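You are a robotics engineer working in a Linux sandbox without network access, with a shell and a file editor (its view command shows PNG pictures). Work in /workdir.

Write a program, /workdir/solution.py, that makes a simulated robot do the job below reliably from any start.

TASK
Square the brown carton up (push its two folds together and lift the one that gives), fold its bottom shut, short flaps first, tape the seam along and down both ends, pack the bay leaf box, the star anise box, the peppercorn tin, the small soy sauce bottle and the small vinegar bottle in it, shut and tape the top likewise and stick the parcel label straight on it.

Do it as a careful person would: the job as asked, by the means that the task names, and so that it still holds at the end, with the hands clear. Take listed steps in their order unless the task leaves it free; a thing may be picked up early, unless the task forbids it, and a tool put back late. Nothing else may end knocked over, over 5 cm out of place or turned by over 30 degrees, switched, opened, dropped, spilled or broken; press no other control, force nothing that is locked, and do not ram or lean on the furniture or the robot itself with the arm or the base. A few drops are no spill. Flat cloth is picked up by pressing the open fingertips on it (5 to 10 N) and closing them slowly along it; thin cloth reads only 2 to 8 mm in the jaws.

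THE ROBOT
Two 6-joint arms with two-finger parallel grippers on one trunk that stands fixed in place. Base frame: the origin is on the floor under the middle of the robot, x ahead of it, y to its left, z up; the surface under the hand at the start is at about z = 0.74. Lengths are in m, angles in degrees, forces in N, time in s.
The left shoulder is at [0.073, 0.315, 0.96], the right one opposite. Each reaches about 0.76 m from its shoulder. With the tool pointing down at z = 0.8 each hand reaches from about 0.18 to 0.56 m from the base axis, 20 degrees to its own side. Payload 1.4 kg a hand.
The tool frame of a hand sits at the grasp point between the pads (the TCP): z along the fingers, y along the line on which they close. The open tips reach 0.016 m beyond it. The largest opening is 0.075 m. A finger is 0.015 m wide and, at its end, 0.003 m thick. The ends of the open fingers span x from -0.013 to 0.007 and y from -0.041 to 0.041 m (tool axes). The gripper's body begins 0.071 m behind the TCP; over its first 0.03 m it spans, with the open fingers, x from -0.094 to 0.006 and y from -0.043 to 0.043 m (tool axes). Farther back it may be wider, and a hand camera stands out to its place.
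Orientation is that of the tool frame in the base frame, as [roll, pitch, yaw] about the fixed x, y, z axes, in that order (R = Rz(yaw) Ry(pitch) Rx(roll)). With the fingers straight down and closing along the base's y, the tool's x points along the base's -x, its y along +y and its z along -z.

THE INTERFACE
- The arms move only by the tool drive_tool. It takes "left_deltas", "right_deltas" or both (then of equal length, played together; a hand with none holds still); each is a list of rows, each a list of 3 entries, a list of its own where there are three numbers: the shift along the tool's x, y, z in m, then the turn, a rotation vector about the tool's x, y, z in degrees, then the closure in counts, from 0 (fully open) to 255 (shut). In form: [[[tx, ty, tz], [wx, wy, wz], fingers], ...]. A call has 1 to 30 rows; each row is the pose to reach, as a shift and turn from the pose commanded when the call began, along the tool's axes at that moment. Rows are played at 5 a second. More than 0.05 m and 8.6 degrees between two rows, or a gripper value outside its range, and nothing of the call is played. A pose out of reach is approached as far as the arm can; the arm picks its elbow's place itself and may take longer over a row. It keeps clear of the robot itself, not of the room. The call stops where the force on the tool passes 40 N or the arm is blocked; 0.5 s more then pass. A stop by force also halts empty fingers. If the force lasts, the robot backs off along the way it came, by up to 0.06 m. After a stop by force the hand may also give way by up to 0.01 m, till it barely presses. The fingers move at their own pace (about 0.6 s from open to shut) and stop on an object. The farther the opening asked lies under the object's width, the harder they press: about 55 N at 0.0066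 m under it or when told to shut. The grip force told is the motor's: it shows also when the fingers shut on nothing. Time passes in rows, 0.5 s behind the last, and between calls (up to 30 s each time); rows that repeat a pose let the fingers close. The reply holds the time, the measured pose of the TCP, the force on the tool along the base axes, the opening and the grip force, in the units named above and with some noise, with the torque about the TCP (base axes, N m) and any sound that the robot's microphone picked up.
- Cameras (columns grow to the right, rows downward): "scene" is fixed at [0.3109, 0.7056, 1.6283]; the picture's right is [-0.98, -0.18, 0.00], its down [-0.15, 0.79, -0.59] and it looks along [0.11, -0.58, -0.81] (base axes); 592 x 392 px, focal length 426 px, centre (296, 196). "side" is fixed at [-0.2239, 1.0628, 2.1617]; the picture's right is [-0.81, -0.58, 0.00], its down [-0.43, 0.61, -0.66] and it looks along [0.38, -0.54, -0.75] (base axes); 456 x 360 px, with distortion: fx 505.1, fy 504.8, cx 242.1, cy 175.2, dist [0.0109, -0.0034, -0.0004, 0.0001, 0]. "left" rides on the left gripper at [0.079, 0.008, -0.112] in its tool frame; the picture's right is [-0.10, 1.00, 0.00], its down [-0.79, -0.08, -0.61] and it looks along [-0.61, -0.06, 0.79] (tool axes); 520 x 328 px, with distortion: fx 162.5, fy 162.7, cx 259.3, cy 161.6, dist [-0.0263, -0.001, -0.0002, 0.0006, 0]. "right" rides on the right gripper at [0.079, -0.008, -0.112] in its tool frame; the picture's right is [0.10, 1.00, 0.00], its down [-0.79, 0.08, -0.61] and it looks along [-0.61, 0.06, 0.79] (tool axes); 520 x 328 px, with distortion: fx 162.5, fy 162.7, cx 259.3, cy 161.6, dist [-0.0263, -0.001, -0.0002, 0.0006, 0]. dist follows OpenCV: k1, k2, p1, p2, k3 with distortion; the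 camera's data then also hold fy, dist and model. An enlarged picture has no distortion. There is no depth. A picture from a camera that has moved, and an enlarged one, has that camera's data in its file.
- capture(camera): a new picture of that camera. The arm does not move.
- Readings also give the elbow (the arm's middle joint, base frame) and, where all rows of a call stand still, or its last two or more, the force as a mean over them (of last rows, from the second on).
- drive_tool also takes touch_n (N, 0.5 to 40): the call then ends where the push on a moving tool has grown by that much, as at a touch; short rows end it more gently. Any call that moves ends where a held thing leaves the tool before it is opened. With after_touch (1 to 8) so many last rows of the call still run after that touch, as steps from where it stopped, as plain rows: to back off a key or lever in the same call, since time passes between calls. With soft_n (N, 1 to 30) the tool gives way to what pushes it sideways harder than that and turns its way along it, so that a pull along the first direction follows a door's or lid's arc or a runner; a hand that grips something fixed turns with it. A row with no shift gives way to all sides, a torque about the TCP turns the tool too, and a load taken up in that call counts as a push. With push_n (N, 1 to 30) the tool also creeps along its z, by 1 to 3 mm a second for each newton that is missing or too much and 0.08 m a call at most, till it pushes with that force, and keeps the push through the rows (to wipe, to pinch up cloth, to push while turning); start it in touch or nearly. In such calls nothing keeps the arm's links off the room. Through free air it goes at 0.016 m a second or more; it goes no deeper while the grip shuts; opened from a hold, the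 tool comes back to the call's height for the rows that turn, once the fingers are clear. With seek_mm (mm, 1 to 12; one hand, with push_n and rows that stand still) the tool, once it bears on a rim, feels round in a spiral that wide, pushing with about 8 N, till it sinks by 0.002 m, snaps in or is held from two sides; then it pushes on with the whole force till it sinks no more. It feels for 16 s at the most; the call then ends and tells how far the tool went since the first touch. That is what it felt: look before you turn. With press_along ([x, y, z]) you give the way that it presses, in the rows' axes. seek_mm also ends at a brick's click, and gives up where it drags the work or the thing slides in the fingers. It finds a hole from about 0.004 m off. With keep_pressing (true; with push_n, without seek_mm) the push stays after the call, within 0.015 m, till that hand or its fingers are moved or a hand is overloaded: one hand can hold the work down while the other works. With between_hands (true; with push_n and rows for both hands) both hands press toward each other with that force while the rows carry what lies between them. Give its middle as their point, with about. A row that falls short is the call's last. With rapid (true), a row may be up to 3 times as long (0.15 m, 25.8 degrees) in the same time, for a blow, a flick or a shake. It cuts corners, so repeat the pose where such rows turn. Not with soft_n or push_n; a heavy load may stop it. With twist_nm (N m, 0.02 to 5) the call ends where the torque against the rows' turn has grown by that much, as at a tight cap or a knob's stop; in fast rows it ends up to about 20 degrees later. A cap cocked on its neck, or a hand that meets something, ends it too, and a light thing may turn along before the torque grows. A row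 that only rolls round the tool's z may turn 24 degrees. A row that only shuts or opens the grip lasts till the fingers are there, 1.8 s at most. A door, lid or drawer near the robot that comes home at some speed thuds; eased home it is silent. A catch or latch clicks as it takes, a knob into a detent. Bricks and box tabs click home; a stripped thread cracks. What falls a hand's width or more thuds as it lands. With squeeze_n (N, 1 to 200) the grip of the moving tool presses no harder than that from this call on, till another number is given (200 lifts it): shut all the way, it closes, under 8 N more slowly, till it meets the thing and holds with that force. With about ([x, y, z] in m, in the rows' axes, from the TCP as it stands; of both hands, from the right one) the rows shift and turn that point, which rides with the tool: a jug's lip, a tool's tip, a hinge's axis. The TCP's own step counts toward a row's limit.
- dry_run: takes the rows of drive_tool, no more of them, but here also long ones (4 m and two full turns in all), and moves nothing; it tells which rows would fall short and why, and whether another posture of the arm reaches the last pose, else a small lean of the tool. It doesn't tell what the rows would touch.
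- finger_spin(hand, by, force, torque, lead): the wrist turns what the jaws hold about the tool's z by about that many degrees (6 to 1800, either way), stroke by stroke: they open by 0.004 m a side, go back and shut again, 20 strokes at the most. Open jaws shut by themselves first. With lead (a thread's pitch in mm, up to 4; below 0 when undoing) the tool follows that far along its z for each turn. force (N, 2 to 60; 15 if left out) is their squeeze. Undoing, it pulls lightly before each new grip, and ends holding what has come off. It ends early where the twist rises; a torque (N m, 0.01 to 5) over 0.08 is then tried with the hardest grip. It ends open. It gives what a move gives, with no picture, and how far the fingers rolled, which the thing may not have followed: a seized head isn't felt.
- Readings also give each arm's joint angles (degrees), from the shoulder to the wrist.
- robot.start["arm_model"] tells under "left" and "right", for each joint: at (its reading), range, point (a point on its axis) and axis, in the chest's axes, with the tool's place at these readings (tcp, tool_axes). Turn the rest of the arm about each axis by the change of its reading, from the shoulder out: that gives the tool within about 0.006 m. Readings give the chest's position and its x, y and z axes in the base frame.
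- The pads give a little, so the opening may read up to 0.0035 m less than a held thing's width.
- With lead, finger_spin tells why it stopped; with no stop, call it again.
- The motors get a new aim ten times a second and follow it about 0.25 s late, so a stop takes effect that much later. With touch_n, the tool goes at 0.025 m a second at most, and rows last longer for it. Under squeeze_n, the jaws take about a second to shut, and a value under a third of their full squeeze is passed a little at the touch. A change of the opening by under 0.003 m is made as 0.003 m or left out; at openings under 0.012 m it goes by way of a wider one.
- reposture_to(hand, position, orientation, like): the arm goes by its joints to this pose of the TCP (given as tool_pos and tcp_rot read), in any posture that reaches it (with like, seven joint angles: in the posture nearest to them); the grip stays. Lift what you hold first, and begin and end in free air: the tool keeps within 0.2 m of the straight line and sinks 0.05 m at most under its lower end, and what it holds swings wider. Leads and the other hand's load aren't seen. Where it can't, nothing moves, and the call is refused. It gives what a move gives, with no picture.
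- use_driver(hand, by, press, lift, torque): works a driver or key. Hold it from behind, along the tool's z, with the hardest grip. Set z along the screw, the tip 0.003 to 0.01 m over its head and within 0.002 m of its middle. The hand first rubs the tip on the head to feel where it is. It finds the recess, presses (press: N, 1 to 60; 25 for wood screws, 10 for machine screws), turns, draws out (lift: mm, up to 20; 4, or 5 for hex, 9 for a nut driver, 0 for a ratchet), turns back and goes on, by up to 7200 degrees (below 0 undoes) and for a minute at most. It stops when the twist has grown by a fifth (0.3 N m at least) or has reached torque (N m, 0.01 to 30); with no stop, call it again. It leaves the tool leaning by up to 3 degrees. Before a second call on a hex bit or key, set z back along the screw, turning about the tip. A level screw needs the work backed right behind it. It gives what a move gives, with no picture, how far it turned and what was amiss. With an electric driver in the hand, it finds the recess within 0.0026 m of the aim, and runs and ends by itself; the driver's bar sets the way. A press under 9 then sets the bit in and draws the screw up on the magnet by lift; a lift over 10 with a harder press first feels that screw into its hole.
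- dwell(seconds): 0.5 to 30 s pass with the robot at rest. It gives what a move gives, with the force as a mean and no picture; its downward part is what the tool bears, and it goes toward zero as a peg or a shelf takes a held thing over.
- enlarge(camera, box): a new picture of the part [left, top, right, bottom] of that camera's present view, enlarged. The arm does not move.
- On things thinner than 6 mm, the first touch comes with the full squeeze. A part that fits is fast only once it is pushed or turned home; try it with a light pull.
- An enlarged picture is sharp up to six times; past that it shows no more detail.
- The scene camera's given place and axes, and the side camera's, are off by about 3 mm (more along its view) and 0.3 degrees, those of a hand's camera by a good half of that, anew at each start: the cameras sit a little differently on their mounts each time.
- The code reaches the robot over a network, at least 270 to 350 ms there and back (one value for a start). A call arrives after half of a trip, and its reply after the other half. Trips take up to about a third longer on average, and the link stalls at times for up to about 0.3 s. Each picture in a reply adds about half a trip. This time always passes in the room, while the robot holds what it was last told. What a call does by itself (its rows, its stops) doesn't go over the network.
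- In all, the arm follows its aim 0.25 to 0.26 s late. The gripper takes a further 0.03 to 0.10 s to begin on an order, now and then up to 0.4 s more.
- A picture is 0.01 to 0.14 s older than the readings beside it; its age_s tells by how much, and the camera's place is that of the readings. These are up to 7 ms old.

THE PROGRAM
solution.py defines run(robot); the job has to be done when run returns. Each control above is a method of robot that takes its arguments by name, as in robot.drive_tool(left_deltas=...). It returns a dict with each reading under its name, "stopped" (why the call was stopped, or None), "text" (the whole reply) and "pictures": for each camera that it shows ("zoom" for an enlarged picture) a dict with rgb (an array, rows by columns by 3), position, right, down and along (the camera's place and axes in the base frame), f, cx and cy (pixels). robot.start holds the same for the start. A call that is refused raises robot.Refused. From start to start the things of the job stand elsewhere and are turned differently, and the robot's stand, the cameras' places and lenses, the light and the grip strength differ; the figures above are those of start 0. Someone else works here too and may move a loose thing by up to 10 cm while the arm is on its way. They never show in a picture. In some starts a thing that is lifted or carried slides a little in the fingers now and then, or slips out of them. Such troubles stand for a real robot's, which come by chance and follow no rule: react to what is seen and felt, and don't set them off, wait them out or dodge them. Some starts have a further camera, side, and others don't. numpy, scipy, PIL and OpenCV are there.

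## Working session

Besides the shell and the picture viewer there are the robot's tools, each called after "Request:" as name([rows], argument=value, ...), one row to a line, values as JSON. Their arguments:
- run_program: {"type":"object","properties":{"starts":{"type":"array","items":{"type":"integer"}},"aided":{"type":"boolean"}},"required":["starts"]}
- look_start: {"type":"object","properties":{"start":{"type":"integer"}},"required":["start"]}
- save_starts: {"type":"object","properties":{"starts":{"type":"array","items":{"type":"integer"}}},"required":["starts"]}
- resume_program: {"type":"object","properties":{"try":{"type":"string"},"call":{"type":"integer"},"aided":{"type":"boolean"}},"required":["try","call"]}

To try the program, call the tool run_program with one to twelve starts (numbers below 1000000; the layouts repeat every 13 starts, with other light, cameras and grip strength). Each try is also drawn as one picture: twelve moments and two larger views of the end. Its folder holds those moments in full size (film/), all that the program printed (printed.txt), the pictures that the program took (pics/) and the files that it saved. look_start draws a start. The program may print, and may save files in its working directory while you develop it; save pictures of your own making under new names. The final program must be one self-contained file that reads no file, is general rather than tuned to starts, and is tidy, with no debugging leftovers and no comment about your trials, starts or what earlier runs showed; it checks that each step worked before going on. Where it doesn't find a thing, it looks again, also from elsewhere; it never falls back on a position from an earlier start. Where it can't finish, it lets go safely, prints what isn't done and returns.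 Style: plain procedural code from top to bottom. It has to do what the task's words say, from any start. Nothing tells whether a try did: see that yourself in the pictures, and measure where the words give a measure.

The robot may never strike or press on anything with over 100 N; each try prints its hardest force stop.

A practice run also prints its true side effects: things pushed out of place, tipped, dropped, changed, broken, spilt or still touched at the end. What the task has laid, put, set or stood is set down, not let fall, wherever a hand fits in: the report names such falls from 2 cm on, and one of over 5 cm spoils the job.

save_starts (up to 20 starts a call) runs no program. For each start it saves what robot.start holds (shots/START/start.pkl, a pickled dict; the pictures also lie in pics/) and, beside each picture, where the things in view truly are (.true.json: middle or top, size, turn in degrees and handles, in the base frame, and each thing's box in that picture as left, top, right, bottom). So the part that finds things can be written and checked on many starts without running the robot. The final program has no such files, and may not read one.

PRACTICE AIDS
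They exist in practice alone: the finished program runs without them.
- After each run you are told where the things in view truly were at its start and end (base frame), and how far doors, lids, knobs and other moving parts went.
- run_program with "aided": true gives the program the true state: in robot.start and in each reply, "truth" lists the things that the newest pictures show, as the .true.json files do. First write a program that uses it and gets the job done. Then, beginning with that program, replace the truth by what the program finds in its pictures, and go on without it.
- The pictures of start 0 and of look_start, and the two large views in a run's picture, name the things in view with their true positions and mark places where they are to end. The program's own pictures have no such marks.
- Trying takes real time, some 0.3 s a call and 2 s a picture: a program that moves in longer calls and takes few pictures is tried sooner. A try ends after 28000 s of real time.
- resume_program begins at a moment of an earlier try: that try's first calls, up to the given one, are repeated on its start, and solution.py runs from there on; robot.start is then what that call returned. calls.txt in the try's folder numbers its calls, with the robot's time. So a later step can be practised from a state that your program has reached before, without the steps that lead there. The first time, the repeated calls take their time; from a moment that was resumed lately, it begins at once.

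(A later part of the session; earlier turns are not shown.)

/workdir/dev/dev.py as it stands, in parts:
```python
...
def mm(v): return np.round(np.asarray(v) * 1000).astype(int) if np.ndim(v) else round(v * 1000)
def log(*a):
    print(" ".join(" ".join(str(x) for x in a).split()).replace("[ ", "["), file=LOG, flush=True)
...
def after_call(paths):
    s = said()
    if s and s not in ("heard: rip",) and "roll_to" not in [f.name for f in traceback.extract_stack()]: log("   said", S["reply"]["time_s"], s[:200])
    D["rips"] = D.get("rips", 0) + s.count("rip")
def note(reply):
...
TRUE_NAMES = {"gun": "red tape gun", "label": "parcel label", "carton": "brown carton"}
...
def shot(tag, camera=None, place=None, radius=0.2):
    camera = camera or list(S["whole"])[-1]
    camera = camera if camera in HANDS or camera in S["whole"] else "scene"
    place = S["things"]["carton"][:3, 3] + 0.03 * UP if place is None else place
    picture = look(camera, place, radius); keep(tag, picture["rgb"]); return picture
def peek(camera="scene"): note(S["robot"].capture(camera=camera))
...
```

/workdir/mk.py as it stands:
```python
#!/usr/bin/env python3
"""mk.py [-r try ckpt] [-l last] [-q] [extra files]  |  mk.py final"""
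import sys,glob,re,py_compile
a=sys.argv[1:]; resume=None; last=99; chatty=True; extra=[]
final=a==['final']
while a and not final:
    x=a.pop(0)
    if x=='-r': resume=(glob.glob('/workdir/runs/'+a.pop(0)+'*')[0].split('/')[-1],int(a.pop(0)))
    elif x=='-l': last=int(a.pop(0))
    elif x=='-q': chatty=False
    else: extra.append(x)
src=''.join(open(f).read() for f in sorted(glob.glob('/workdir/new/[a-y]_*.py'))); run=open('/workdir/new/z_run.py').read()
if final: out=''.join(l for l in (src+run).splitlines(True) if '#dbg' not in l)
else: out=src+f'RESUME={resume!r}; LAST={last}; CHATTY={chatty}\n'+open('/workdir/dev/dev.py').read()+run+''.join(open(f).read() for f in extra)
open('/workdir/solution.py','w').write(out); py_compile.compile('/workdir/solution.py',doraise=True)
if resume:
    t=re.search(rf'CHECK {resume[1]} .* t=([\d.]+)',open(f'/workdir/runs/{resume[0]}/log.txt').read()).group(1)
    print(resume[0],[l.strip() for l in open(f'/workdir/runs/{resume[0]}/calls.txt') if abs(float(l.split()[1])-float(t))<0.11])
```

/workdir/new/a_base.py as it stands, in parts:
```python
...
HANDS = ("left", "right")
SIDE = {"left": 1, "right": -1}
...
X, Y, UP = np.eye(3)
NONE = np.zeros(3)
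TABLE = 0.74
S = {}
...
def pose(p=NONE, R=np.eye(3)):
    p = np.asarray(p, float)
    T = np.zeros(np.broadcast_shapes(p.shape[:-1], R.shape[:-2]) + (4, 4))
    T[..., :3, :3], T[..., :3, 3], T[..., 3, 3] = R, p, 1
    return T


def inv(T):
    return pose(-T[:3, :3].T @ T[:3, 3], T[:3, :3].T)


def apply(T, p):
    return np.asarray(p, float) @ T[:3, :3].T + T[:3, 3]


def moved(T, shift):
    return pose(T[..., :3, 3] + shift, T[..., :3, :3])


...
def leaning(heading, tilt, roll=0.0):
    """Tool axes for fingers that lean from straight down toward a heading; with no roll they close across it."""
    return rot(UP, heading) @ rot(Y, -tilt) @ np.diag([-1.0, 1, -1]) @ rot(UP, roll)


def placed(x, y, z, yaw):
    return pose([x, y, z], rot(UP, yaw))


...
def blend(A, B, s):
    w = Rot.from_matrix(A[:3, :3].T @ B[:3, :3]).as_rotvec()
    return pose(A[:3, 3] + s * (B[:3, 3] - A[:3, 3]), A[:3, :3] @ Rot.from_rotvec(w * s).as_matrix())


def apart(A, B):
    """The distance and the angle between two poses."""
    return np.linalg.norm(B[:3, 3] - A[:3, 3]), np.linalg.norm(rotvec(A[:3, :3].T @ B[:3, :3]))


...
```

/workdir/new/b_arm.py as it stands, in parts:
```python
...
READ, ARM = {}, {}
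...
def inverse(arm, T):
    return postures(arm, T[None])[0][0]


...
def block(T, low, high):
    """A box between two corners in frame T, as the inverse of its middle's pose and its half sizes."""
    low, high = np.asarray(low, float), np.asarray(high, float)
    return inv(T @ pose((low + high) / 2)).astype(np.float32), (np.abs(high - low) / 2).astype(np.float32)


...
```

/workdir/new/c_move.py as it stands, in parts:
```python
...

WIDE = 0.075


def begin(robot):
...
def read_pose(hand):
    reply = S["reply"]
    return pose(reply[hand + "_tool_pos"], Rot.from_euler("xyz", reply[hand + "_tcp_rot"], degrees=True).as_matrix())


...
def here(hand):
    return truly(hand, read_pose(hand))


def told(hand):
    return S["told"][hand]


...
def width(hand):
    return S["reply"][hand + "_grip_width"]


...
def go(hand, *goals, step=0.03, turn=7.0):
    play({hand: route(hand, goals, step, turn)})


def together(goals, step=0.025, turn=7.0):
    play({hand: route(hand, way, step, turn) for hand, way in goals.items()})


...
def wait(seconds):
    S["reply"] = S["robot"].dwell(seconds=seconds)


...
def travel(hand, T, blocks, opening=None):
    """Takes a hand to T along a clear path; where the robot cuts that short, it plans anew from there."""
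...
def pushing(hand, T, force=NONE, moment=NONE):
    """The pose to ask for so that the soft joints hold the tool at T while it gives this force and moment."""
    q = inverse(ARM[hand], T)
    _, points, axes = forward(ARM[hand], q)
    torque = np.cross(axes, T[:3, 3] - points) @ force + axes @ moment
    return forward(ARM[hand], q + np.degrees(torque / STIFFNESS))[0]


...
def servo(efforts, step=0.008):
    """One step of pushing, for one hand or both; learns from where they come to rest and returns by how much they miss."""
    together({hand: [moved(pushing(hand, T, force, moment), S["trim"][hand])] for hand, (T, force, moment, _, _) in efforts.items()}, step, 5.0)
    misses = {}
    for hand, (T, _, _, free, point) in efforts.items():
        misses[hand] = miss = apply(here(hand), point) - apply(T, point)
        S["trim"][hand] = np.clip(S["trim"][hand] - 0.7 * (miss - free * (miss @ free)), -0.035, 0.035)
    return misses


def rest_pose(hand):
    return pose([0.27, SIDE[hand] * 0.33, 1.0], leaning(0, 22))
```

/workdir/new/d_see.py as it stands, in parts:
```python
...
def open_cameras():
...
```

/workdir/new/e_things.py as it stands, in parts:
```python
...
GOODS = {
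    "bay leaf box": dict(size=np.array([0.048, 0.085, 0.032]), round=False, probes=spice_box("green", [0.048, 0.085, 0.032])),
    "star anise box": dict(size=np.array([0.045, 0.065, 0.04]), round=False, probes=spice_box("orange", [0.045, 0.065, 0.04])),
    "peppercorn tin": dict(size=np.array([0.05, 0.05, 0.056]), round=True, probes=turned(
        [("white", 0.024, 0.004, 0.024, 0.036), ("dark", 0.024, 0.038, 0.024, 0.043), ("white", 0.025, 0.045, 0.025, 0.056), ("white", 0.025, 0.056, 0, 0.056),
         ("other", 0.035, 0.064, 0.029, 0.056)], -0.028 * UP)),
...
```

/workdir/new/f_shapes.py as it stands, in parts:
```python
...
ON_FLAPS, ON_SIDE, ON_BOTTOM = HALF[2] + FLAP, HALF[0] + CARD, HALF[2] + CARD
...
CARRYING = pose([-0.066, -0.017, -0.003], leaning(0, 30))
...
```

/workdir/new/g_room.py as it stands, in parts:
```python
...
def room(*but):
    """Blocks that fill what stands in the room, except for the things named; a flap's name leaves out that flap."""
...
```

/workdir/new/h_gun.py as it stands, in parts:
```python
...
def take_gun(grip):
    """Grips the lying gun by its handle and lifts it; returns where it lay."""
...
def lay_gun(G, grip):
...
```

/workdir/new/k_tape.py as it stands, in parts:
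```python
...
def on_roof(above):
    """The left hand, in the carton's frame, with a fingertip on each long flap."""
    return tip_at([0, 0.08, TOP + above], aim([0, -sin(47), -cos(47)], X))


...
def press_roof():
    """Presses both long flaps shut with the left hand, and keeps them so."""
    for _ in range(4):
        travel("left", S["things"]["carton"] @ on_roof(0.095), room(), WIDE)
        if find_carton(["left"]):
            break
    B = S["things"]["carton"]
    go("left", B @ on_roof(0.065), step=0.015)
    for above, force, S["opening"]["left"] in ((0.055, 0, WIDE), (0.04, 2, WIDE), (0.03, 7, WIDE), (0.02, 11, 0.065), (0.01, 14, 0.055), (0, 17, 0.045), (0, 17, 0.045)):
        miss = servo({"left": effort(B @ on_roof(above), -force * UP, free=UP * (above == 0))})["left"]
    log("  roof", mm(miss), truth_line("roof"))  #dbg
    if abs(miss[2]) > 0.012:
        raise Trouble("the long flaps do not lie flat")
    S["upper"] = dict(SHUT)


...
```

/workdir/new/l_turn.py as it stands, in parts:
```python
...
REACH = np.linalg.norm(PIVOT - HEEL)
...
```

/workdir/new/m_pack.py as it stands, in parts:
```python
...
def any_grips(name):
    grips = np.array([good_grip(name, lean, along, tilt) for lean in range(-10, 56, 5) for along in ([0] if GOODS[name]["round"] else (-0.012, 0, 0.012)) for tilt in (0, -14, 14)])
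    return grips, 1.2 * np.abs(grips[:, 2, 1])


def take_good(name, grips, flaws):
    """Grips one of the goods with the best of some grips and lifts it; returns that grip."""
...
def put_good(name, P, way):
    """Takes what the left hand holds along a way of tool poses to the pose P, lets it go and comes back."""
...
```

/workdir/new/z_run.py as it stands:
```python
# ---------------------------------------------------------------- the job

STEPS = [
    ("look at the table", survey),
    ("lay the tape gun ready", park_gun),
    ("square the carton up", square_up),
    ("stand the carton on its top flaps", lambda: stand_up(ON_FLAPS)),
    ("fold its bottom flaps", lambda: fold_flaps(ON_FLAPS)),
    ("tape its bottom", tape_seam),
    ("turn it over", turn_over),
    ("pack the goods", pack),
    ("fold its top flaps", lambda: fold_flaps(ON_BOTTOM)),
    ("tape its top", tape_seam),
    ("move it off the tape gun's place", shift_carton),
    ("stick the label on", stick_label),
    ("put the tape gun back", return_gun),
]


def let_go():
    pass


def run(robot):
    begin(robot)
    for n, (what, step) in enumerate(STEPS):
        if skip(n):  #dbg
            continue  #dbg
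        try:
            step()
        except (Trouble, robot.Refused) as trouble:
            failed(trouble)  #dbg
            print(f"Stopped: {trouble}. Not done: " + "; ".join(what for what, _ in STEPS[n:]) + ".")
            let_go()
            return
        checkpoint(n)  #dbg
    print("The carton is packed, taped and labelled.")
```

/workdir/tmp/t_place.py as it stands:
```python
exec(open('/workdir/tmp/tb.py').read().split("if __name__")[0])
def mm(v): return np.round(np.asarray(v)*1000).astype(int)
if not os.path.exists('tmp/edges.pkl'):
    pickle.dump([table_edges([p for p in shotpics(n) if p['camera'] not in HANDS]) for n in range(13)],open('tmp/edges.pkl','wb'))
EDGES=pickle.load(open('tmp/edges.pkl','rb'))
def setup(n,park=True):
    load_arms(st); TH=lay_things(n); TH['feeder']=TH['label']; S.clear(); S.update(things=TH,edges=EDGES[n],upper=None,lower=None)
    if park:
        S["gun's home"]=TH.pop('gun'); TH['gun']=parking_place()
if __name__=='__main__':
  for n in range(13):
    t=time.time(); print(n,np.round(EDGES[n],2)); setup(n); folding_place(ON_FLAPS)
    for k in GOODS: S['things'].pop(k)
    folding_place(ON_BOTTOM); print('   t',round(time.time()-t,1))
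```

View /workdir/tmp/m0.jpg

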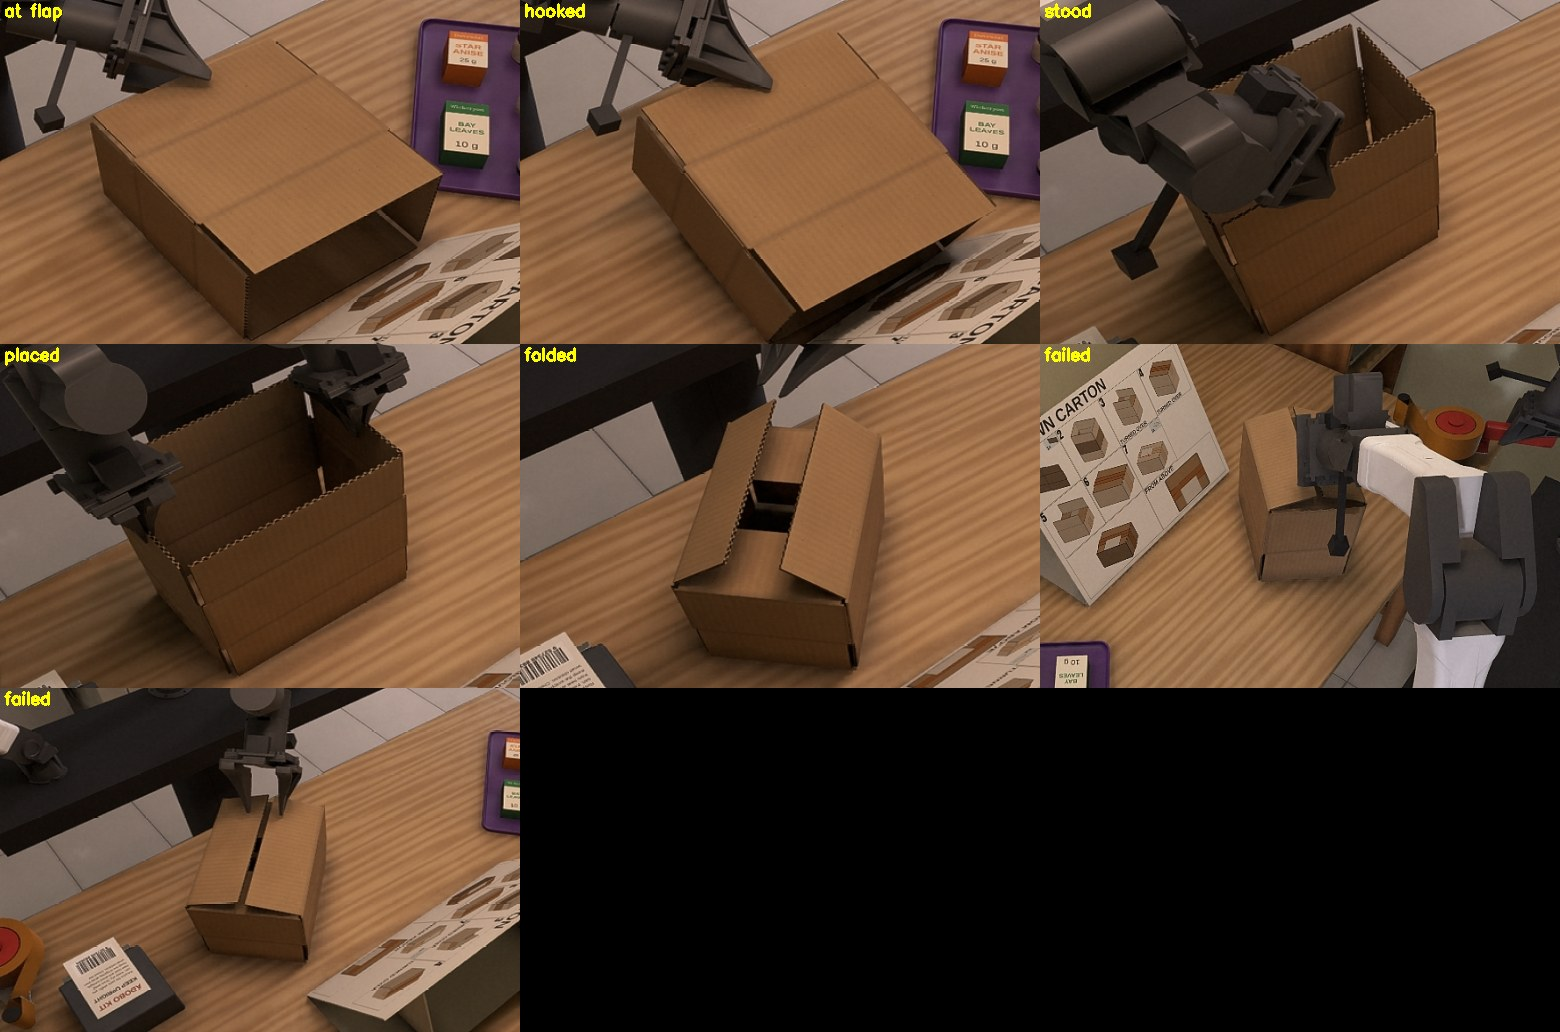

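```bash
cd /workdir; for r in 073 076 077 083 084 085 089; do ls -la --time-style=full-iso runs/$r*/ck*.pkl runs/$r*/solution.py | awk '{print substr($7,1,8),$9}' | tr '\n' ' '; grep -h CHECK runs/$r*/log.txt | awk '{print $2, $(NF-1)}' | tr '\n' ' '; echo; done; uptime; nproc; grep -h "roof" runs/077*/log.txt runs/085*/log.txt
```

```text
19:17:27 runs/073_start0/ck2.pkl 19:18:10 runs/073_start0/ck3.pkl 19:11:44 runs/073_start0/solution.py 2 t=389.7 3 t=429.8 
20:10:35 runs/076_start0/ck4.pkl 20:04:57 runs/076_start0/solution.py 4 t=614.6 
20:28:51 runs/077_start0/ck5.pkl 20:17:05 runs/077_start0/solution.py 5 t=797.4 
21:41:51 runs/083_start0/ck6.pkl 21:38:10 runs/083_start0/solution.py 6 t=942.9 
21:53:51 runs/084_start0/ck7.pkl 21:43:52 runs/084_start0/solution.py 7 t=1288.7 
22:09:17 runs/085_start0/ck8.pkl 22:15:58 runs/085_start0/ck9.pkl 21:55:05 runs/085_start0/solution.py 8 t=1487.8 9 t=1668.0 
23:09:54 runs/089_start0/ck10.pkl 23:13:37 runs/089_start0/ck11.pkl 23:14:17 runs/089_start0/ck12.pkl 23:08:46 runs/089_start0/solution.py 10 t=1714.5 11 t=1823.9 12 t=1858.1 
 23:50:54 up 11:53,  0 users,  load average: 0.18, 0.10, 0.10
2
roof [-5 3 0] c=[465 -85 911] y=56 t=0 lw=90 B:l92,r90,f90,b89 T:l0
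roof [-5 4 -2] c=[440 -210 792] y=225 t=90 rw=90 B:f90,b90 T:l90,r95,f90,b90
```

```bash
cd /workdir; cat tmp/nl.py; cat tmp/t_label.py | head -30
```

```text
import glob,pickle,json,sys,time,os
for f in sorted(glob.glob('/workdir/new/[a-y]_*.py')): exec(compile(open(f).read(),f,'exec'))
np.set_printoptions(precision=3,suppress=True,linewidth=220)
log=print
st=pickle.load(open('/workdir/shots/0/start.pkl','rb')); load_arms(st)
def layout(n):
    D={}
    for f in glob.glob(f'/workdir/shots/{n}/pics/*.true.json'):
        for t in json.load(open(f))['things']: D[t['name']]=t
    if 'brown carton' not in D:
        t=D['brown carton inside']; D['brown carton']=dict(centre=list(np.round(np.array(t['top'])+rot(UP,t['yaw']+90)@[0.044,0,-0.076],3)),yaw=t['yaw'])
    return D
def rawpic(path):
    c=json.load(open(path.replace('.png','.json'))); c={k:(np.array(v) if isinstance(v,list) else v) for k,v in c.items()}
    c['rgb']=cv2.imread(path)[...,::-1].copy(); return c
LAY=pickle.load(open('/workdir/tmp/L.pkl','rb'))
def lay_things(n):
    D=LAY[n]; t=D['brown carton']; C=placed(*t['centre'][:2],TABLE,t['yaw']+90); TH={'carton':C}
    g=D.get('red tape gun'); TH['gun']=placed(*g['centre'][:2],GUN_LYING,g['yaw']) if g else C@placed(0,-0.345,0.029,0)
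    l=D['parcel label']; TH['label']=placed(*l['centre'][:2],0.815,l['yaw'])
    TH['board']=pickle.load(open('/workdir/tmp/boards.pkl','rb'))[n]
    for k,gd in GOODS.items():
        if k in D: TH[k]=placed(*D[k]['centre'][:2],0.744+gd['size'][2]/2,D[k]['yaw'])
    return TH
def lay_blocks(TH,but=()):
    bl=[block(pose(),[0.2,-1,0.6],[1.2,1,TABLE]),block(TH['label'],[-0.06,-0.03,-0.075],[0.06,0.087,0.0]),block(TH['label'],[-0.038,-0.057,-0.002],[0.038,0,0.0]),block(TH['board'],[-0.16,-0.21,-0.05],[0.16,0.21,0.003])]
    bl[-1]=block(TH['board'],[-0.212,0,-0.1],[0.212,0.305,0.003])
    if 'gun' not in but: bl+=gun_blocks(TH['gun'])
    return bl+[block(TH[k],-g['size']/2,g['size']/2) for k,g in GOODS.items() if k in TH and k not in but]
def mm(v): return np.round(np.asarray(v)*1000).astype(int)
def resume(run,n):
    state,arm,read,d=pickle.load(open(glob.glob(f'/workdir/runs/{run}*/ck{n}.pkl')[0],'rb')); S.update(state); ARM.update(arm); READ.update(read)
def why(hand,T,blocks,balls=(),opening=0.0,load=None):
    q,r,links=postures(ARM[hand],T[None]); own=hand_balls(opening)
    if load is not None: own=np.vstack([own,load])
    P=np.vstack([apply(T,own[:,:3]),links[0]]); R=np.r_[own[:,3],LINK_RADII]; out=[]
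    for i,b in enumerate(list(blocks)+TRUNK):
        g=gaps(P,[b])-R; out.append((g.min(),f'block{i}',g.argmin()))
    for i,b in enumerate(balls):
        g=np.linalg.norm(P-b[:3],axis=1)-R-b[3]; out.append((g.min(),f'ball{i}',g.argmin()))
    return f"q={q[0].round()} room={r[0]:.0f} "+' '.join(f"{n}:{g*1000:.0f}@{('link%d'%(k-len(own))) if k>=len(own) else mm(own[k,:3])}" for g,n,k in sorted(out)[:3])
exec(open('/workdir/tmp/t_place.py').read().split("if __name__=='__main__':\n  for")[0])
log=lambda *a:None
for n in range(13):
    t=time.time(); setup(n)
    for k in GOODS: S['things'].pop(k,None)
    folding_place(ON_BOTTOM); B,ts=taping_place(ON_BOTTOM),0; S['things']['carton']=B; S['upper']=dict(SHUT); S['lower']=dict(SHUT)
    o=nip_options(B); then=labelling_place(B,o); sc=[float(s.max().round(2)) for s in nip_scores(o,sliding(B,then)).values()]
    S['things']['carton']=then
    op,s1=label_options(); s2=np.min([ease('right',then@np.array([laying(x,h) for x in op]),room('carton'),(),0.012) for h in (0,0.06)],0); k=(np.minimum(np.minimum(s1,s2),0.7)-label_flaws(op)).argmax()
    g=ease('right',(S["gun's home"]@CARRYING)[None],room('gun'),(),0.06)[0]
    print(n,mm(B[:2,3]),round(yaw_of(B)),'then',mm(then[:2,3]),round(yaw_of(then)),sc,'label',mm(S['things']['label'][:2,3]),round(yaw_of(S['things']['label'])),'best pick',s1.max().round(2),op[k],s1[k].round(2),s2[k].round(2),'gun',g.round(2),'t',round(time.time()-t))
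```

```bash
cd /workdir
sed -n 1,14p tmp/t_place.py | cut -c1-260; cat > tmp/t1.py <<'E'
exec(open('/workdir/tmp/nl.py').read())
for B in (placed(0.46,-0.09,TABLE+ON_FLAPS,55),placed(0.495,-0.157,TABLE+ON_BOTTOM,45),placed(0.48,-0.144,TABLE+ON_FLAPS,45)):
    T=B@on_roof(0); C=pushing('left',T,-17*UP); print((inverse(ARM['left'],C)-inverse(ARM['left'],T)).round(1), apart(T,C))
E
python3 tmp/t1.py; grep -il blocked runs/*/log.txt runs/*/printed.txt 2>/dev/null
```

```text
exec(open('/workdir/tmp/tb.py').read().split("if __name__")[0])
def mm(v): return np.round(np.asarray(v)*1000).astype(int)
if not os.path.exists('tmp/edges.pkl'):
    pickle.dump([table_edges([p for p in shotpics(n) if p['camera'] not in HANDS]) for n in range(13)],open('tmp/edges.pkl','wb'))
EDGES=pickle.load(open('tmp/edges.pkl','rb'))
def setup(n,park=True):
    load_arms(st); TH=lay_things(n); TH['feeder']=TH['label']; S.clear(); S.update(things=TH,edges=EDGES[n],upper=None,lower=None)
    if park:
        S["gun's home"]=TH.pop('gun'); TH['gun']=parking_place()
if __name__=='__main__':
  for n in range(13):
    t=time.time(); print(n,np.round(EDGES[n],2)); setup(n); folding_place(ON_FLAPS)
    for k in GOODS: S['things'].pop(k)
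    folding_place(ON_BOTTOM); print('   t',round(time.time()-t,1))
[-0.   5.4  4.6 13.9 -1.5 -0. ] (np.float64(0.12433657365616646), np.float64(23.948620353434663))
[-0.   6.3  4.4 14.2 -0.2 -0. ] (np.float64(0.1417484203960976), np.float64(24.934893343751916))
[-0.   6.   4.7 14.2 -0.2 -0. ] (np.float64(0.13440813913279046), np.float64(24.959008926709693))
runs/038_start13/log.txt
runs/043_start13/log.txt
runs/044_start13/log.txt
runs/058_start13/log.txt
runs/091_start1/log.txt
runs/091_start1/printed.txt
```

```bash
cd /workdir; python3 - <<'E'
import re
def sub(f,a,b,n=1):
    s=open(f).read(); assert s.count(a)>=1,(f,a); open(f,'w').write(s.replace(a,b) if n==0 else s.replace(a,b,n))
sub('new/c_move.py','''    together({hand: [moved(pushing(hand, T, force, moment), S["trim"][hand])] for hand, (T, force, moment, _, _) in efforts.items()}, step, 5.0)
    misses = {}
''','''    goals, misses = {}, {}
    for hand, (T, force, moment, _, _) in efforts.items():
        goal = moved(pushing(hand, T, force, moment), S["trim"][hand])
        goals[hand] = [blend(T, goal, 1 / max(1, *np.divide(apart(T, goal), MOST_LAG)))]
    together(goals, step, 5.0)
''')
sub('new/c_move.py','WIDE = 0.075\n','WIDE = 0.075\nMOST_LAG = (0.125, 22.0)  # a tool that stays farther behind its command counts as blocked\n')
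sub('new/k_tape.py','((0.055, 0, WIDE), (0.04, 2, WIDE), (0.03, 7, WIDE), (0.02, 11, 0.065), (0.01, 14, 0.055), (0, 17, 0.045), (0, 17, 0.045))','((0.055, 0, WIDE), (0.04, 2, WIDE), (0.03, 7, 0.065), (0.02, 10, 0.05), (0.01, 12, 0.04), (0, 15, 0.034), (0, 15, 0.034))')
E
cat > x/probe.py <<'E'
LAYS = pickle.load(open("/workdir/tmp/L.pkl", "rb")); EDG = pickle.load(open("/workdir/tmp/edges.pkl", "rb")); BRD = pickle.load(open("/workdir/tmp/boards.pkl", "rb"))
def tpose(name):
    t = D["truth"].get(TRUE_NAMES.get(name, name))
    return None if t is None else placed(*t["centre"][:2], t["centre"][2], t["yaw"])
def look_again(name, hands=HANDS):
    peek("scene")
    if TRUE_NAMES.get(name, name) not in D["fresh"]: peek(hands[0])
    before = S["things"][name]; T = S["things"][name] = tpose(name)
    d = apart(before, T)
    if d[0] > 0.015: log("  MOVED", name, mm(T[:3, 3] - before[:3, 3]), round(d[1]), "t", S["reply"]["time_s"])
    return d[0] < 0.02
def in_hand(hand, name):
    peek(hand); t = D["fresh"].get(TRUE_NAMES.get(name, name))
    return t and (mm(apply(inv(here(hand)), t["centre"])), t.get("tilt"))
def trial(name, hand, take, lay):
    try:
        got = take(); a = in_hand(hand, name); T = told(hand)
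        travel(hand, pose([0.36, SIDE[hand] * 0.12, 0.97], leaning(-20 * SIDE[hand], 35)), room()); wait(2); b = in_hand(hand, name)
        lay(got); log(name, a, b)
    except Trouble as e:
        log("TROUBLE", name, e, "| t", S["reply"]["time_s"], "width", width(hand), "tool", mm(here(hand)[:3, 3]))
        wait(1); peek("scene"); peek(hand); t = D["truth"].get(TRUE_NAMES.get(name, name)); log("   now", width(hand), {k: t[k] for k in t if k in ("centre", "yaw", "tilt")})
        shot(name, "scene", np.array(t["centre"]))
        S["load"][hand], S["weight"][hand] = None, (0, NONE); S["things"][name] = tpose(name); jaws(hand, WIDE); go(hand, moved(told(hand), 0.05 * UP))
def probe():
    open_cameras(); th = S["things"]
    c = D["truth"]["parcel label"]["centre"]; n = int(np.argmin([np.linalg.norm(np.subtract(LAYS[k]["parcel label"]["centre"], c)) for k in range(13)])); log("layout", n)
    for hand in ("right", "left"): travel(hand, rest_pose(hand), [block(pose(), [0.2, -1, 0.6], [1.2, 1, 0.85])])
    peek("scene"); peek("right"); peek("left")
    for k in LAYS[n]: D["truth"].setdefault(k, LAYS[n][k])
    S.update(edges=EDG[n], upper=None, lower=None); th["board"] = BRD[n]
    for name in ["gun", "label", *GOODS]:
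        if tpose(name) is not None: th[name] = tpose(name)
    th["feeder"] = th["label"]; t = LAYS[n]["brown carton"]; th["carton"] = placed(*t["centre"][:2], TABLE, t["yaw"] + 90)
    if "gun" in th: trial("gun", "right", lambda: take_gun(CARRYING), lambda G: lay_gun(G, CARRYING))
    travel("right", rest_pose("right"), room())
    for name in GOODS:
        if name not in th: continue
        def take():
            grip = take_good(name, *any_grips(name)); return grip, S.pop("T0")
        def lay(got):
            way = [moved(got[1], h * UP) for h in (0.09, 0.04, 0.012, 0.003, 0)]; travel("left", way[0], room()); put_good(name, got[1] @ inv(got[0]), way)
        trial(name, "left", take, lay)
_jaws = jaws
def jaws(hand, opening, **o):
    if opening == 0: S["T0"] = here(hand)
    _jaws(hand, opening, **o)
STEPS[:] = [("probe", probe)]
def checkpoint(n): log("end", S["reply"]["time_s"])
E
./mk.py -q x/probe.py
```

```text
(no output)
```

Request:
run_program(starts=[2,4,5], aided=true)

```text
start 2: the program ran to its end; ended at 279 s after 169 calls; force stops 0; side effects: none; picture: runs/092_start2/film.png
truly, at the start (base frame, m): brown carton middle [0.51, 0.1, 0.742], turned -90.0 degrees; bay leaf box middle [0.653, 0.414, 0.76], turned 132.0 degrees; brown carton inside top [0.465, 0.1, 0.818], turned -90.0 degrees; star anise box middle [0.556, 0.327, 0.764], turned 132.0 degrees; peppercorn tin middle [0.472, 0.36, 0.772], turned 132.0 degrees; small soy sauce bottle middle [0.625, 0.503, 0.784], turned 132.0 degrees; small vinegar bottle middle [0.548, 0.433, 0.784], turned 132.0 degrees; parcel label middle [0.477, -0.403, 0.815], turned -99.0 degrees; brown carton back bottom flap middle [0.421, -0.05, 0.751], turned to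 0.0 degrees (shut 90.0, open 0.0); brown carton front bottom flap middle [0.421, 0.1, 0.742], turned to 0.0 degrees (shut 90.0, open 0.0); brown carton left bottom flap middle [0.425, 0.135, 0.748], turned to 0.0 degrees (shut 90.0, open 0.0); brown carton back wall middle [0.51, -0.05, 0.751], turned to 178.0 degrees (shut 90.0, open 0.0); brown carton right wall middle [0.51, -0.085, 0.744], turned to 2.0 degrees (shut 90.0, open 0.0); brown carton left wall middle [0.51, 0.135, 0.748], turned to 2.0 degrees (shut 90.0, open 0.0); brown carton back top flap middle [0.599, -0.05, 0.751], turned to 0.0 degrees (shut 90.0, open 0.0); brown carton front top flap middle [0.599, 0.1, 0.742], turned to 0.0 degrees (shut 90.0, open 0.0)
truly, at the end (base frame, m): brown carton middle [0.51, 0.1, 0.742], turned -90.0 degrees; bay leaf box middle [0.651, 0.414, 0.76], turned 131.0 degrees; brown carton inside top [0.465, 0.1, 0.818], turned -90.0 degrees; star anise box middle [0.555, 0.326, 0.764], turned 132.0 degrees; peppercorn tin middle [0.471, 0.36, 0.772], turned 132.0 degrees; small soy sauce bottle middle [0.616, 0.488, 0.784], turned 143.0 degrees; small vinegar bottle middle [0.56, 0.436, 0.784], turned 124.0 degrees; parcel label middle [0.477, -0.403, 0.815], turned -99.0 degrees; goods tray middle [0.577, 0.401, 0.746], turned 132.0 degrees; brown carton left wall middle [0.51, 0.135, 0.748], turned to 2.0 degrees (shut 90.0, open 0.0); brown carton left top flap middle [0.595, 0.135, 0.748], turned to 0.0 degrees (shut 90.0, open 0.0); brown carton left bottom flap middle [0.425, 0.135, 0.748], turned to 0.0 degrees (shut 90.0, open 0.0); label feeder middle [0.502, -0.407, 0.777], turned -99.0 degrees; brown carton front bottom flap middle [0.421, 0.1, 0.742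], turned to 0.0 degrees (shut 90.0, open 0.0); red tape gun middle [0.526, -0.259, 0.769], turned 0.0 degrees; brown carton right bottom flap middle [0.425, -0.085, 0.744], turned to -0.0 degrees (shut 90.0, open 0.0)
truly, parts that move: brown carton back bottom flap turns from 90 (shut) to 0 (open) degrees: 0 at the start, 0 to 0 on the way, 0 at the end; brown carton front bottom flap turns from 90 (shut) to 0 (open) degrees: 0 at the start, 0 to 0 on the way, 0 at the end; brown carton left bottom flap turns from 90 (shut) to 0 (open) degrees: 0 at the start, 0 to 0 on the way, 0 at the end; brown carton back wall turns from 90 (shut) to 0 (open) degrees: 178 at the start, 178 to 178 on the way, 178 at the end; brown carton right wall turns from 90 (shut) to 0 (open) degrees: 2 at the start, 2 to 2 on the way, 2 at the end; brown carton left wall turns from 90 (shut) to 0 (open) degrees: 2 at the start, 2 to 2 on the way, 2 at the end; brown carton back top flap turns from 90 (shut) to 0 (open) degrees: 0 at the start, 0 to 0 on the way, 0 at the end; brown carton front top flap turns from 90 (shut) to 0 (open) degrees: 0 at the start, 0 to 0 on the way, 0 at the end
The carton is packed, taped and labelled.

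start 4: the program ran to its end; ended at 225 s after 135 calls; force stops 0; side effects: none; picture: runs/092_start4/film.png
truly, at the start (base frame, m): brown carton middle [0.389, 0.051, 0.742], turned -87.0 degrees; bay leaf box middle [0.619, 0.267, 0.76], turned 63.0 degrees; brown carton inside top [0.345, 0.049, 0.818], turned -87.0 degrees; star anise box middle [0.503, 0.326, 0.764], turned 63.0 degrees; peppercorn tin middle [0.505, 0.418, 0.772], turned 63.0 degrees; small soy sauce bottle middle [0.692, 0.324, 0.784], turned 63.0 degrees; small vinegar bottle middle [0.599, 0.372, 0.784], turned 63.0 degrees; parcel label middle [0.423, -0.459, 0.815], turned -91.0 degrees; brown carton back bottom flap middle [0.308, -0.103, 0.751], turned to 0.0 degrees (shut 90.0, open 0.0); brown carton front bottom flap middle [0.3, 0.047, 0.742], turned to 0.0 degrees (shut 90.0, open 0.0); brown carton left bottom flap middle [0.303, 0.082, 0.748], turned to 0.0 degrees (shut 90.0, open 0.0); brown carton back wall middle [0.396, -0.099, 0.751], turned to 178.0 degrees (shut 90.0, open 0.0); brown carton left wall middle [0.388, 0.086, 0.748], turned to 2.0 degrees (shut 90.0, open 0.0); brown carton back top flap middle [0.485, -0.095, 0.751], turned to 0.0 degrees (shut 90.0, open 0.0); brown carton front top flap middle [0.478, 0.055, 0.742], turned to 0.0 degrees (shut 90.0, open 0.0); brown carton left top flap middle [0.472, 0.09, 0.748], turned to 0.0 degrees (shut 90.0, open 0.0)
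truly, at the end (base frame, m): brown carton middle [0.389, 0.051, 0.742], turned -87.0 degrees; bay leaf box middle [0.615, 0.267, 0.76], turned 63.0 degrees; brown carton inside top [0.345, 0.049, 0.818], turned -87.0 degrees; star anise box middle [0.5, 0.325, 0.764], turned 63.0 degrees; peppercorn tin middle [0.502, 0.416, 0.772], turned 63.0 degrees; small soy sauce bottle middle [0.691, 0.321, 0.784], turned 61.0 degrees; small vinegar bottle middle [0.601, 0.371, 0.784], turned 64.0 degrees; parcel label middle [0.423, -0.459, 0.815], turned -91.0 degrees; goods tray middle [0.58, 0.334, 0.746], turned 63.0 degrees; red tape gun middle [0.412, -0.284, 0.769], turned 5.0 degrees; label feeder middle [0.449, -0.459, 0.777], turned -91.0 degrees; brown carton right bottom flap middle [0.313, -0.138, 0.744], turned to -0.0 degrees (shut 90.0, open 0.0); brown carton back bottom flap middle [0.308, -0.103, 0.751], turned to 0.0 degrees (shut 90.0, open 0.0); brown carton left top flap middle [0.472, 0.09, 0.748], turned to 0.0 degrees (shut 90.0, open 0.0); brown carton back wall middle [0.396, -0.099, 0.751], turned to 178.0 degrees (shut 90.0, open 0.0); brown carton front top flap middle [0.478, 0.055, 0.742], turned to 0.0 degrees (shut 90.0, open 0.0)
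truly, parts that move: brown carton back bottom flap turns from 90 (shut) to 0 (open) degrees: 0 at the start, 0 to 0 on the way, 0 at the end; brown carton front bottom flap turns from 90 (shut) to 0 (open) degrees: 0 at the start, 0 to 0 on the way, 0 at the end; brown carton left bottom flap turns from 90 (shut) to 0 (open) degrees: 0 at the start, 0 to 0 on the way, 0 at the end; brown carton back wall turns from 90 (shut) to 0 (open) degrees: 178 at the start, 178 to 178 on the way, 178 at the end; brown carton left wall turns from 90 (shut) to 0 (open) degrees: 2 at the start, 2 to 2 on the way, 2 at the end; brown carton back top flap turns from 90 (shut) to 0 (open) degrees: 0 at the start, 0 to 0 on the way, 0 at the end; brown carton front top flap turns from 90 (shut) to 0 (open) degrees: 0 at the start, 0 to 0 on the way, 0 at the end; brown carton left top flap turns from 90 (shut) to 0 (open) degrees: 0 at the start, 0 to 0 on the way, 0 at the end
The carton is packed, taped and labelled.

start 5: the program ran to its end; ended at 254 s after 138 calls; force stops 0; side effects: none; picture: runs/092_start5/film.png
truly, at the start (base frame, m): brown carton middle [0.398, 0.0, 0.742], turned -98.0 degrees; bay leaf box middle [0.588, 0.371, 0.76], turned 159.0 degrees; brown carton inside top [0.354, 0.007, 0.818], turned -98.0 degrees; star anise box middle [0.542, 0.249, 0.764], turned 159.0 degrees; peppercorn tin middle [0.451, 0.241, 0.772], turned 159.0 degrees; small soy sauce bottle middle [0.523, 0.438, 0.784], turned 159.0 degrees; small vinegar bottle middle [0.486, 0.34, 0.784], turned 159.0 degrees; parcel label middle [0.444, -0.51, 0.815], turned -90.0 degrees; brown carton back bottom flap middle [0.289, -0.135, 0.751], turned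 to 0.0 degrees (shut 90.0, open 0.0); brown carton front bottom flap middle [0.31, 0.013, 0.742], turned to 0.0 degrees (shut 90.0, open 0.0); brown carton back wall middle [0.377, -0.148, 0.751], turned to 178.0 degrees (shut 90.0, open 0.0); brown carton left bottom flap middle [0.319, 0.047, 0.748], turned to 0.0 degrees (shut 90.0, open 0.0); brown carton left wall middle [0.403, 0.035, 0.748], turned to 2.0 degrees (shut 90.0, open 0.0); brown carton back top flap middle [0.465, -0.161, 0.751], turned to 0.0 degrees (shut 90.0, open 0.0); brown carton front top flap middle [0.486, -0.013, 0.742], turned to 0.0 degrees (shut 90.0, open 0.0); brown carton left top flap middle [0.487, 0.023, 0.748], turned to 0.0 degrees (shut 90.0, open 0.0)
truly, at the end (base frame, m): brown carton middle [0.398, 0.0, 0.742], turned -98.0 degrees; bay leaf box middle [0.585, 0.369, 0.76], turned 159.0 degrees; brown carton inside top [0.354, 0.007, 0.818], turned -98.0 degrees; star anise box middle [0.538, 0.251, 0.764], turned 160.0 degrees; peppercorn tin middle [0.448, 0.241, 0.772], turned 159.0 degrees; small soy sauce bottle middle [0.528, 0.444, 0.784], turned 161.0 degrees; small vinegar bottle middle [0.485, 0.335, 0.784], turned 160.0 degrees; parcel label middle [0.444, -0.51, 0.815], turned -90.0 degrees; goods tray middle [0.526, 0.325, 0.746], turned 159.0 degrees; red tape gun middle [0.411, -0.342, 0.769], turned 1.0 degrees; brown carton right bottom flap middle [0.288, -0.171, 0.744], turned to -0.0 degrees (shut 90.0, open 0.0); brown carton back bottom flap middle [0.289, -0.135, 0.751], turned to 0.0 degrees (shut 90.0, open 0.0); brown carton back wall middle [0.377, -0.148, 0.751], turned to 178.0 degrees (shut 90.0, open 0.0); label feeder middle [0.47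, -0.51, 0.777], turned -90.0 degrees; brown carton left wall middle [0.403, 0.035, 0.748], turned to 2.0 degrees (shut 90.0, open 0.0); brown carton back top flap middle [0.465, -0.161, 0.751], turned to 0.0 degrees (shut 90.0, open 0.0)
truly, parts that move: brown carton back bottom flap turns from 90 (shut) to 0 (open) degrees: 0 at the start, 0 to 0 on the way, 0 at the end; brown carton front bottom flap turns from 90 (shut) to 0 (open) degrees: 0 at the start, 0 to 0 on the way, 0 at the end; brown carton back wall turns from 90 (shut) to 0 (open) degrees: 178 at the start, 178 to 178 on the way, 178 at the end; brown carton left bottom flap turns from 90 (shut) to 0 (open) degrees: 0 at the start, 0 to 0 on the way, 0 at the end; brown carton left wall turns from 90 (shut) to 0 (open) degrees: 2 at the start, 2 to 2 on the way, 2 at the end; brown carton back top flap turns from 90 (shut) to 0 (open) degrees: 0 at the start, 0 to 0 on the way, 0 at the end; brown carton front top flap turns from 90 (shut) to 0 (open) degrees: 0 at the start, 0 to 0 on the way, 0 at the end; brown carton left top flap turns from 90 (shut) to 0 (open) degrees: 0 at the start, 0 to 0 on the way, 0 at the end
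The carton is packed, taped and labelled.
```

```bash
cd /workdir; for r in 092 093 094; do grep -v '^down\|^put\|^took' runs/$r*/log.txt | cut -c1-260; done; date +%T
```

```text
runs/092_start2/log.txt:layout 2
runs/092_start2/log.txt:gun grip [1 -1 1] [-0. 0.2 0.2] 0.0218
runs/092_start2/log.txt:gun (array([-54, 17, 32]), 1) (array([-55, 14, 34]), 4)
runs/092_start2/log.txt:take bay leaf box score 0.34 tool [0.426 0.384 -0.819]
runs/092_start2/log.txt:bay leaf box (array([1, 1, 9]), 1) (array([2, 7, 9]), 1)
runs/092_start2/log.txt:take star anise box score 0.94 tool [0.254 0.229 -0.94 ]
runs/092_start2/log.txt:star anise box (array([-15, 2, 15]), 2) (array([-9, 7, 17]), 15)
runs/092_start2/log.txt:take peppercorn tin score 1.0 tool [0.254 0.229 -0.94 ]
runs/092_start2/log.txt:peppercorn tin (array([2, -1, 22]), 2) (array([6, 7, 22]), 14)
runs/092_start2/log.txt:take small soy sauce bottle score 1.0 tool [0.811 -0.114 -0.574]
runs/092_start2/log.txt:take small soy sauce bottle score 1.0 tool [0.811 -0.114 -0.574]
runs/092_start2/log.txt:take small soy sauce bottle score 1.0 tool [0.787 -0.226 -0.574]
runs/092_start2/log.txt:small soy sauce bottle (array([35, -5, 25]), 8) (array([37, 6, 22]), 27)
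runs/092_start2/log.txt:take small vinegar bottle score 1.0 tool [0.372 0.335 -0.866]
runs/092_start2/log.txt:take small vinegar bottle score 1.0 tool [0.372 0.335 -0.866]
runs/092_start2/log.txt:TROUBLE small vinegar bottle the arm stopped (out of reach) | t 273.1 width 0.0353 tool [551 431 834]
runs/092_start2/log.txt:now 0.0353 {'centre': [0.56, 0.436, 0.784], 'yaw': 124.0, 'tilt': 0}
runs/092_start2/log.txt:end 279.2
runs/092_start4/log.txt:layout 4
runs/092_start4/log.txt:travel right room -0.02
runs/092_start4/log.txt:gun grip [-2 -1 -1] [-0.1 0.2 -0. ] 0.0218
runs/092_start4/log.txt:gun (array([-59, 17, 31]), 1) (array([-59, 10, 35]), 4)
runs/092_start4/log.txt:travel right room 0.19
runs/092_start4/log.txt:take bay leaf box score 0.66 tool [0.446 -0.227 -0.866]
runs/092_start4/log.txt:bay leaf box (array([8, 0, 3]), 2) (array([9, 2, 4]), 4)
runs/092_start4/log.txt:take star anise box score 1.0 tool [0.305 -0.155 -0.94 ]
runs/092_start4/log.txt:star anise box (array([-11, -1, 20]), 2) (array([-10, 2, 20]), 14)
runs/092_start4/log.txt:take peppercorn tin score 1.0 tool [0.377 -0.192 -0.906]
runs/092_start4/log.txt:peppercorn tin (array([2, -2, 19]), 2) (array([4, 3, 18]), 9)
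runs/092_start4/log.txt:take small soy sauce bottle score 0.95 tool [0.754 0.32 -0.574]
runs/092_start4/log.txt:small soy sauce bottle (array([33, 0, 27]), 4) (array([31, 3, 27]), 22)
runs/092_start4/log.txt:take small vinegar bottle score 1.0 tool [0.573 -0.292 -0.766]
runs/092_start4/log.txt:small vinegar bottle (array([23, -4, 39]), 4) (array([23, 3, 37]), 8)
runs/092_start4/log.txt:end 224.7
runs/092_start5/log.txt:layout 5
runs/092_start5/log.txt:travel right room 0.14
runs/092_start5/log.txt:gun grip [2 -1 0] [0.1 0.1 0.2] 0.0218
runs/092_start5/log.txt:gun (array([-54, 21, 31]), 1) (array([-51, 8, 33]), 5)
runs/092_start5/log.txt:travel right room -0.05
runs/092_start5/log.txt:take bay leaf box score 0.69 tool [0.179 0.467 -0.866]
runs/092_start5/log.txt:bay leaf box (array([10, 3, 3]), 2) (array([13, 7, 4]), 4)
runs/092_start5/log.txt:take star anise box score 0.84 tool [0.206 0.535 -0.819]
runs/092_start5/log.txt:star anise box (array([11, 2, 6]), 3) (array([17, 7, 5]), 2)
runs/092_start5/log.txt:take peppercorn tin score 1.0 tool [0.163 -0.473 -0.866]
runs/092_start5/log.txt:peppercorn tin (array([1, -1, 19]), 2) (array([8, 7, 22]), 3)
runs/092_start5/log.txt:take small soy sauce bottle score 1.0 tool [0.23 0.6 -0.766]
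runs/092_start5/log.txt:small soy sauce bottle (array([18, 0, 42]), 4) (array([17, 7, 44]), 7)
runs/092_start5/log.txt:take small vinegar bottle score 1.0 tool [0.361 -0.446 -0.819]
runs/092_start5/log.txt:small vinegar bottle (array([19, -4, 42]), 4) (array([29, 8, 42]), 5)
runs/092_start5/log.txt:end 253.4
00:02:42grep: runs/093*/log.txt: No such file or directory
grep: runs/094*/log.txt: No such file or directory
```

```bash
cd /workdir; python3 - <<'E'
def sub(f,a,b,n=1):
    s=open(f).read(); assert s.count(a)>=1,(f,a); open(f,'w').write(s.replace(a,b) if n==0 else s.replace(a,b,n))
sub('dev/dev.py','''    D["rips"] =''','''    if "out of reach" in S["reply"]["text"]:
        log("   REACH", [l[:420] for l in S["reply"]["text"].split("\\n") if "reach" in l], [(inverse(READ[h], S["sent"][h]).round(), inverse(READ[h], read_pose(h)).round()) for h in paths])
    D["rips"] =''')
E
./mk.py -q x/probe.py
```

```text
(no output)
```

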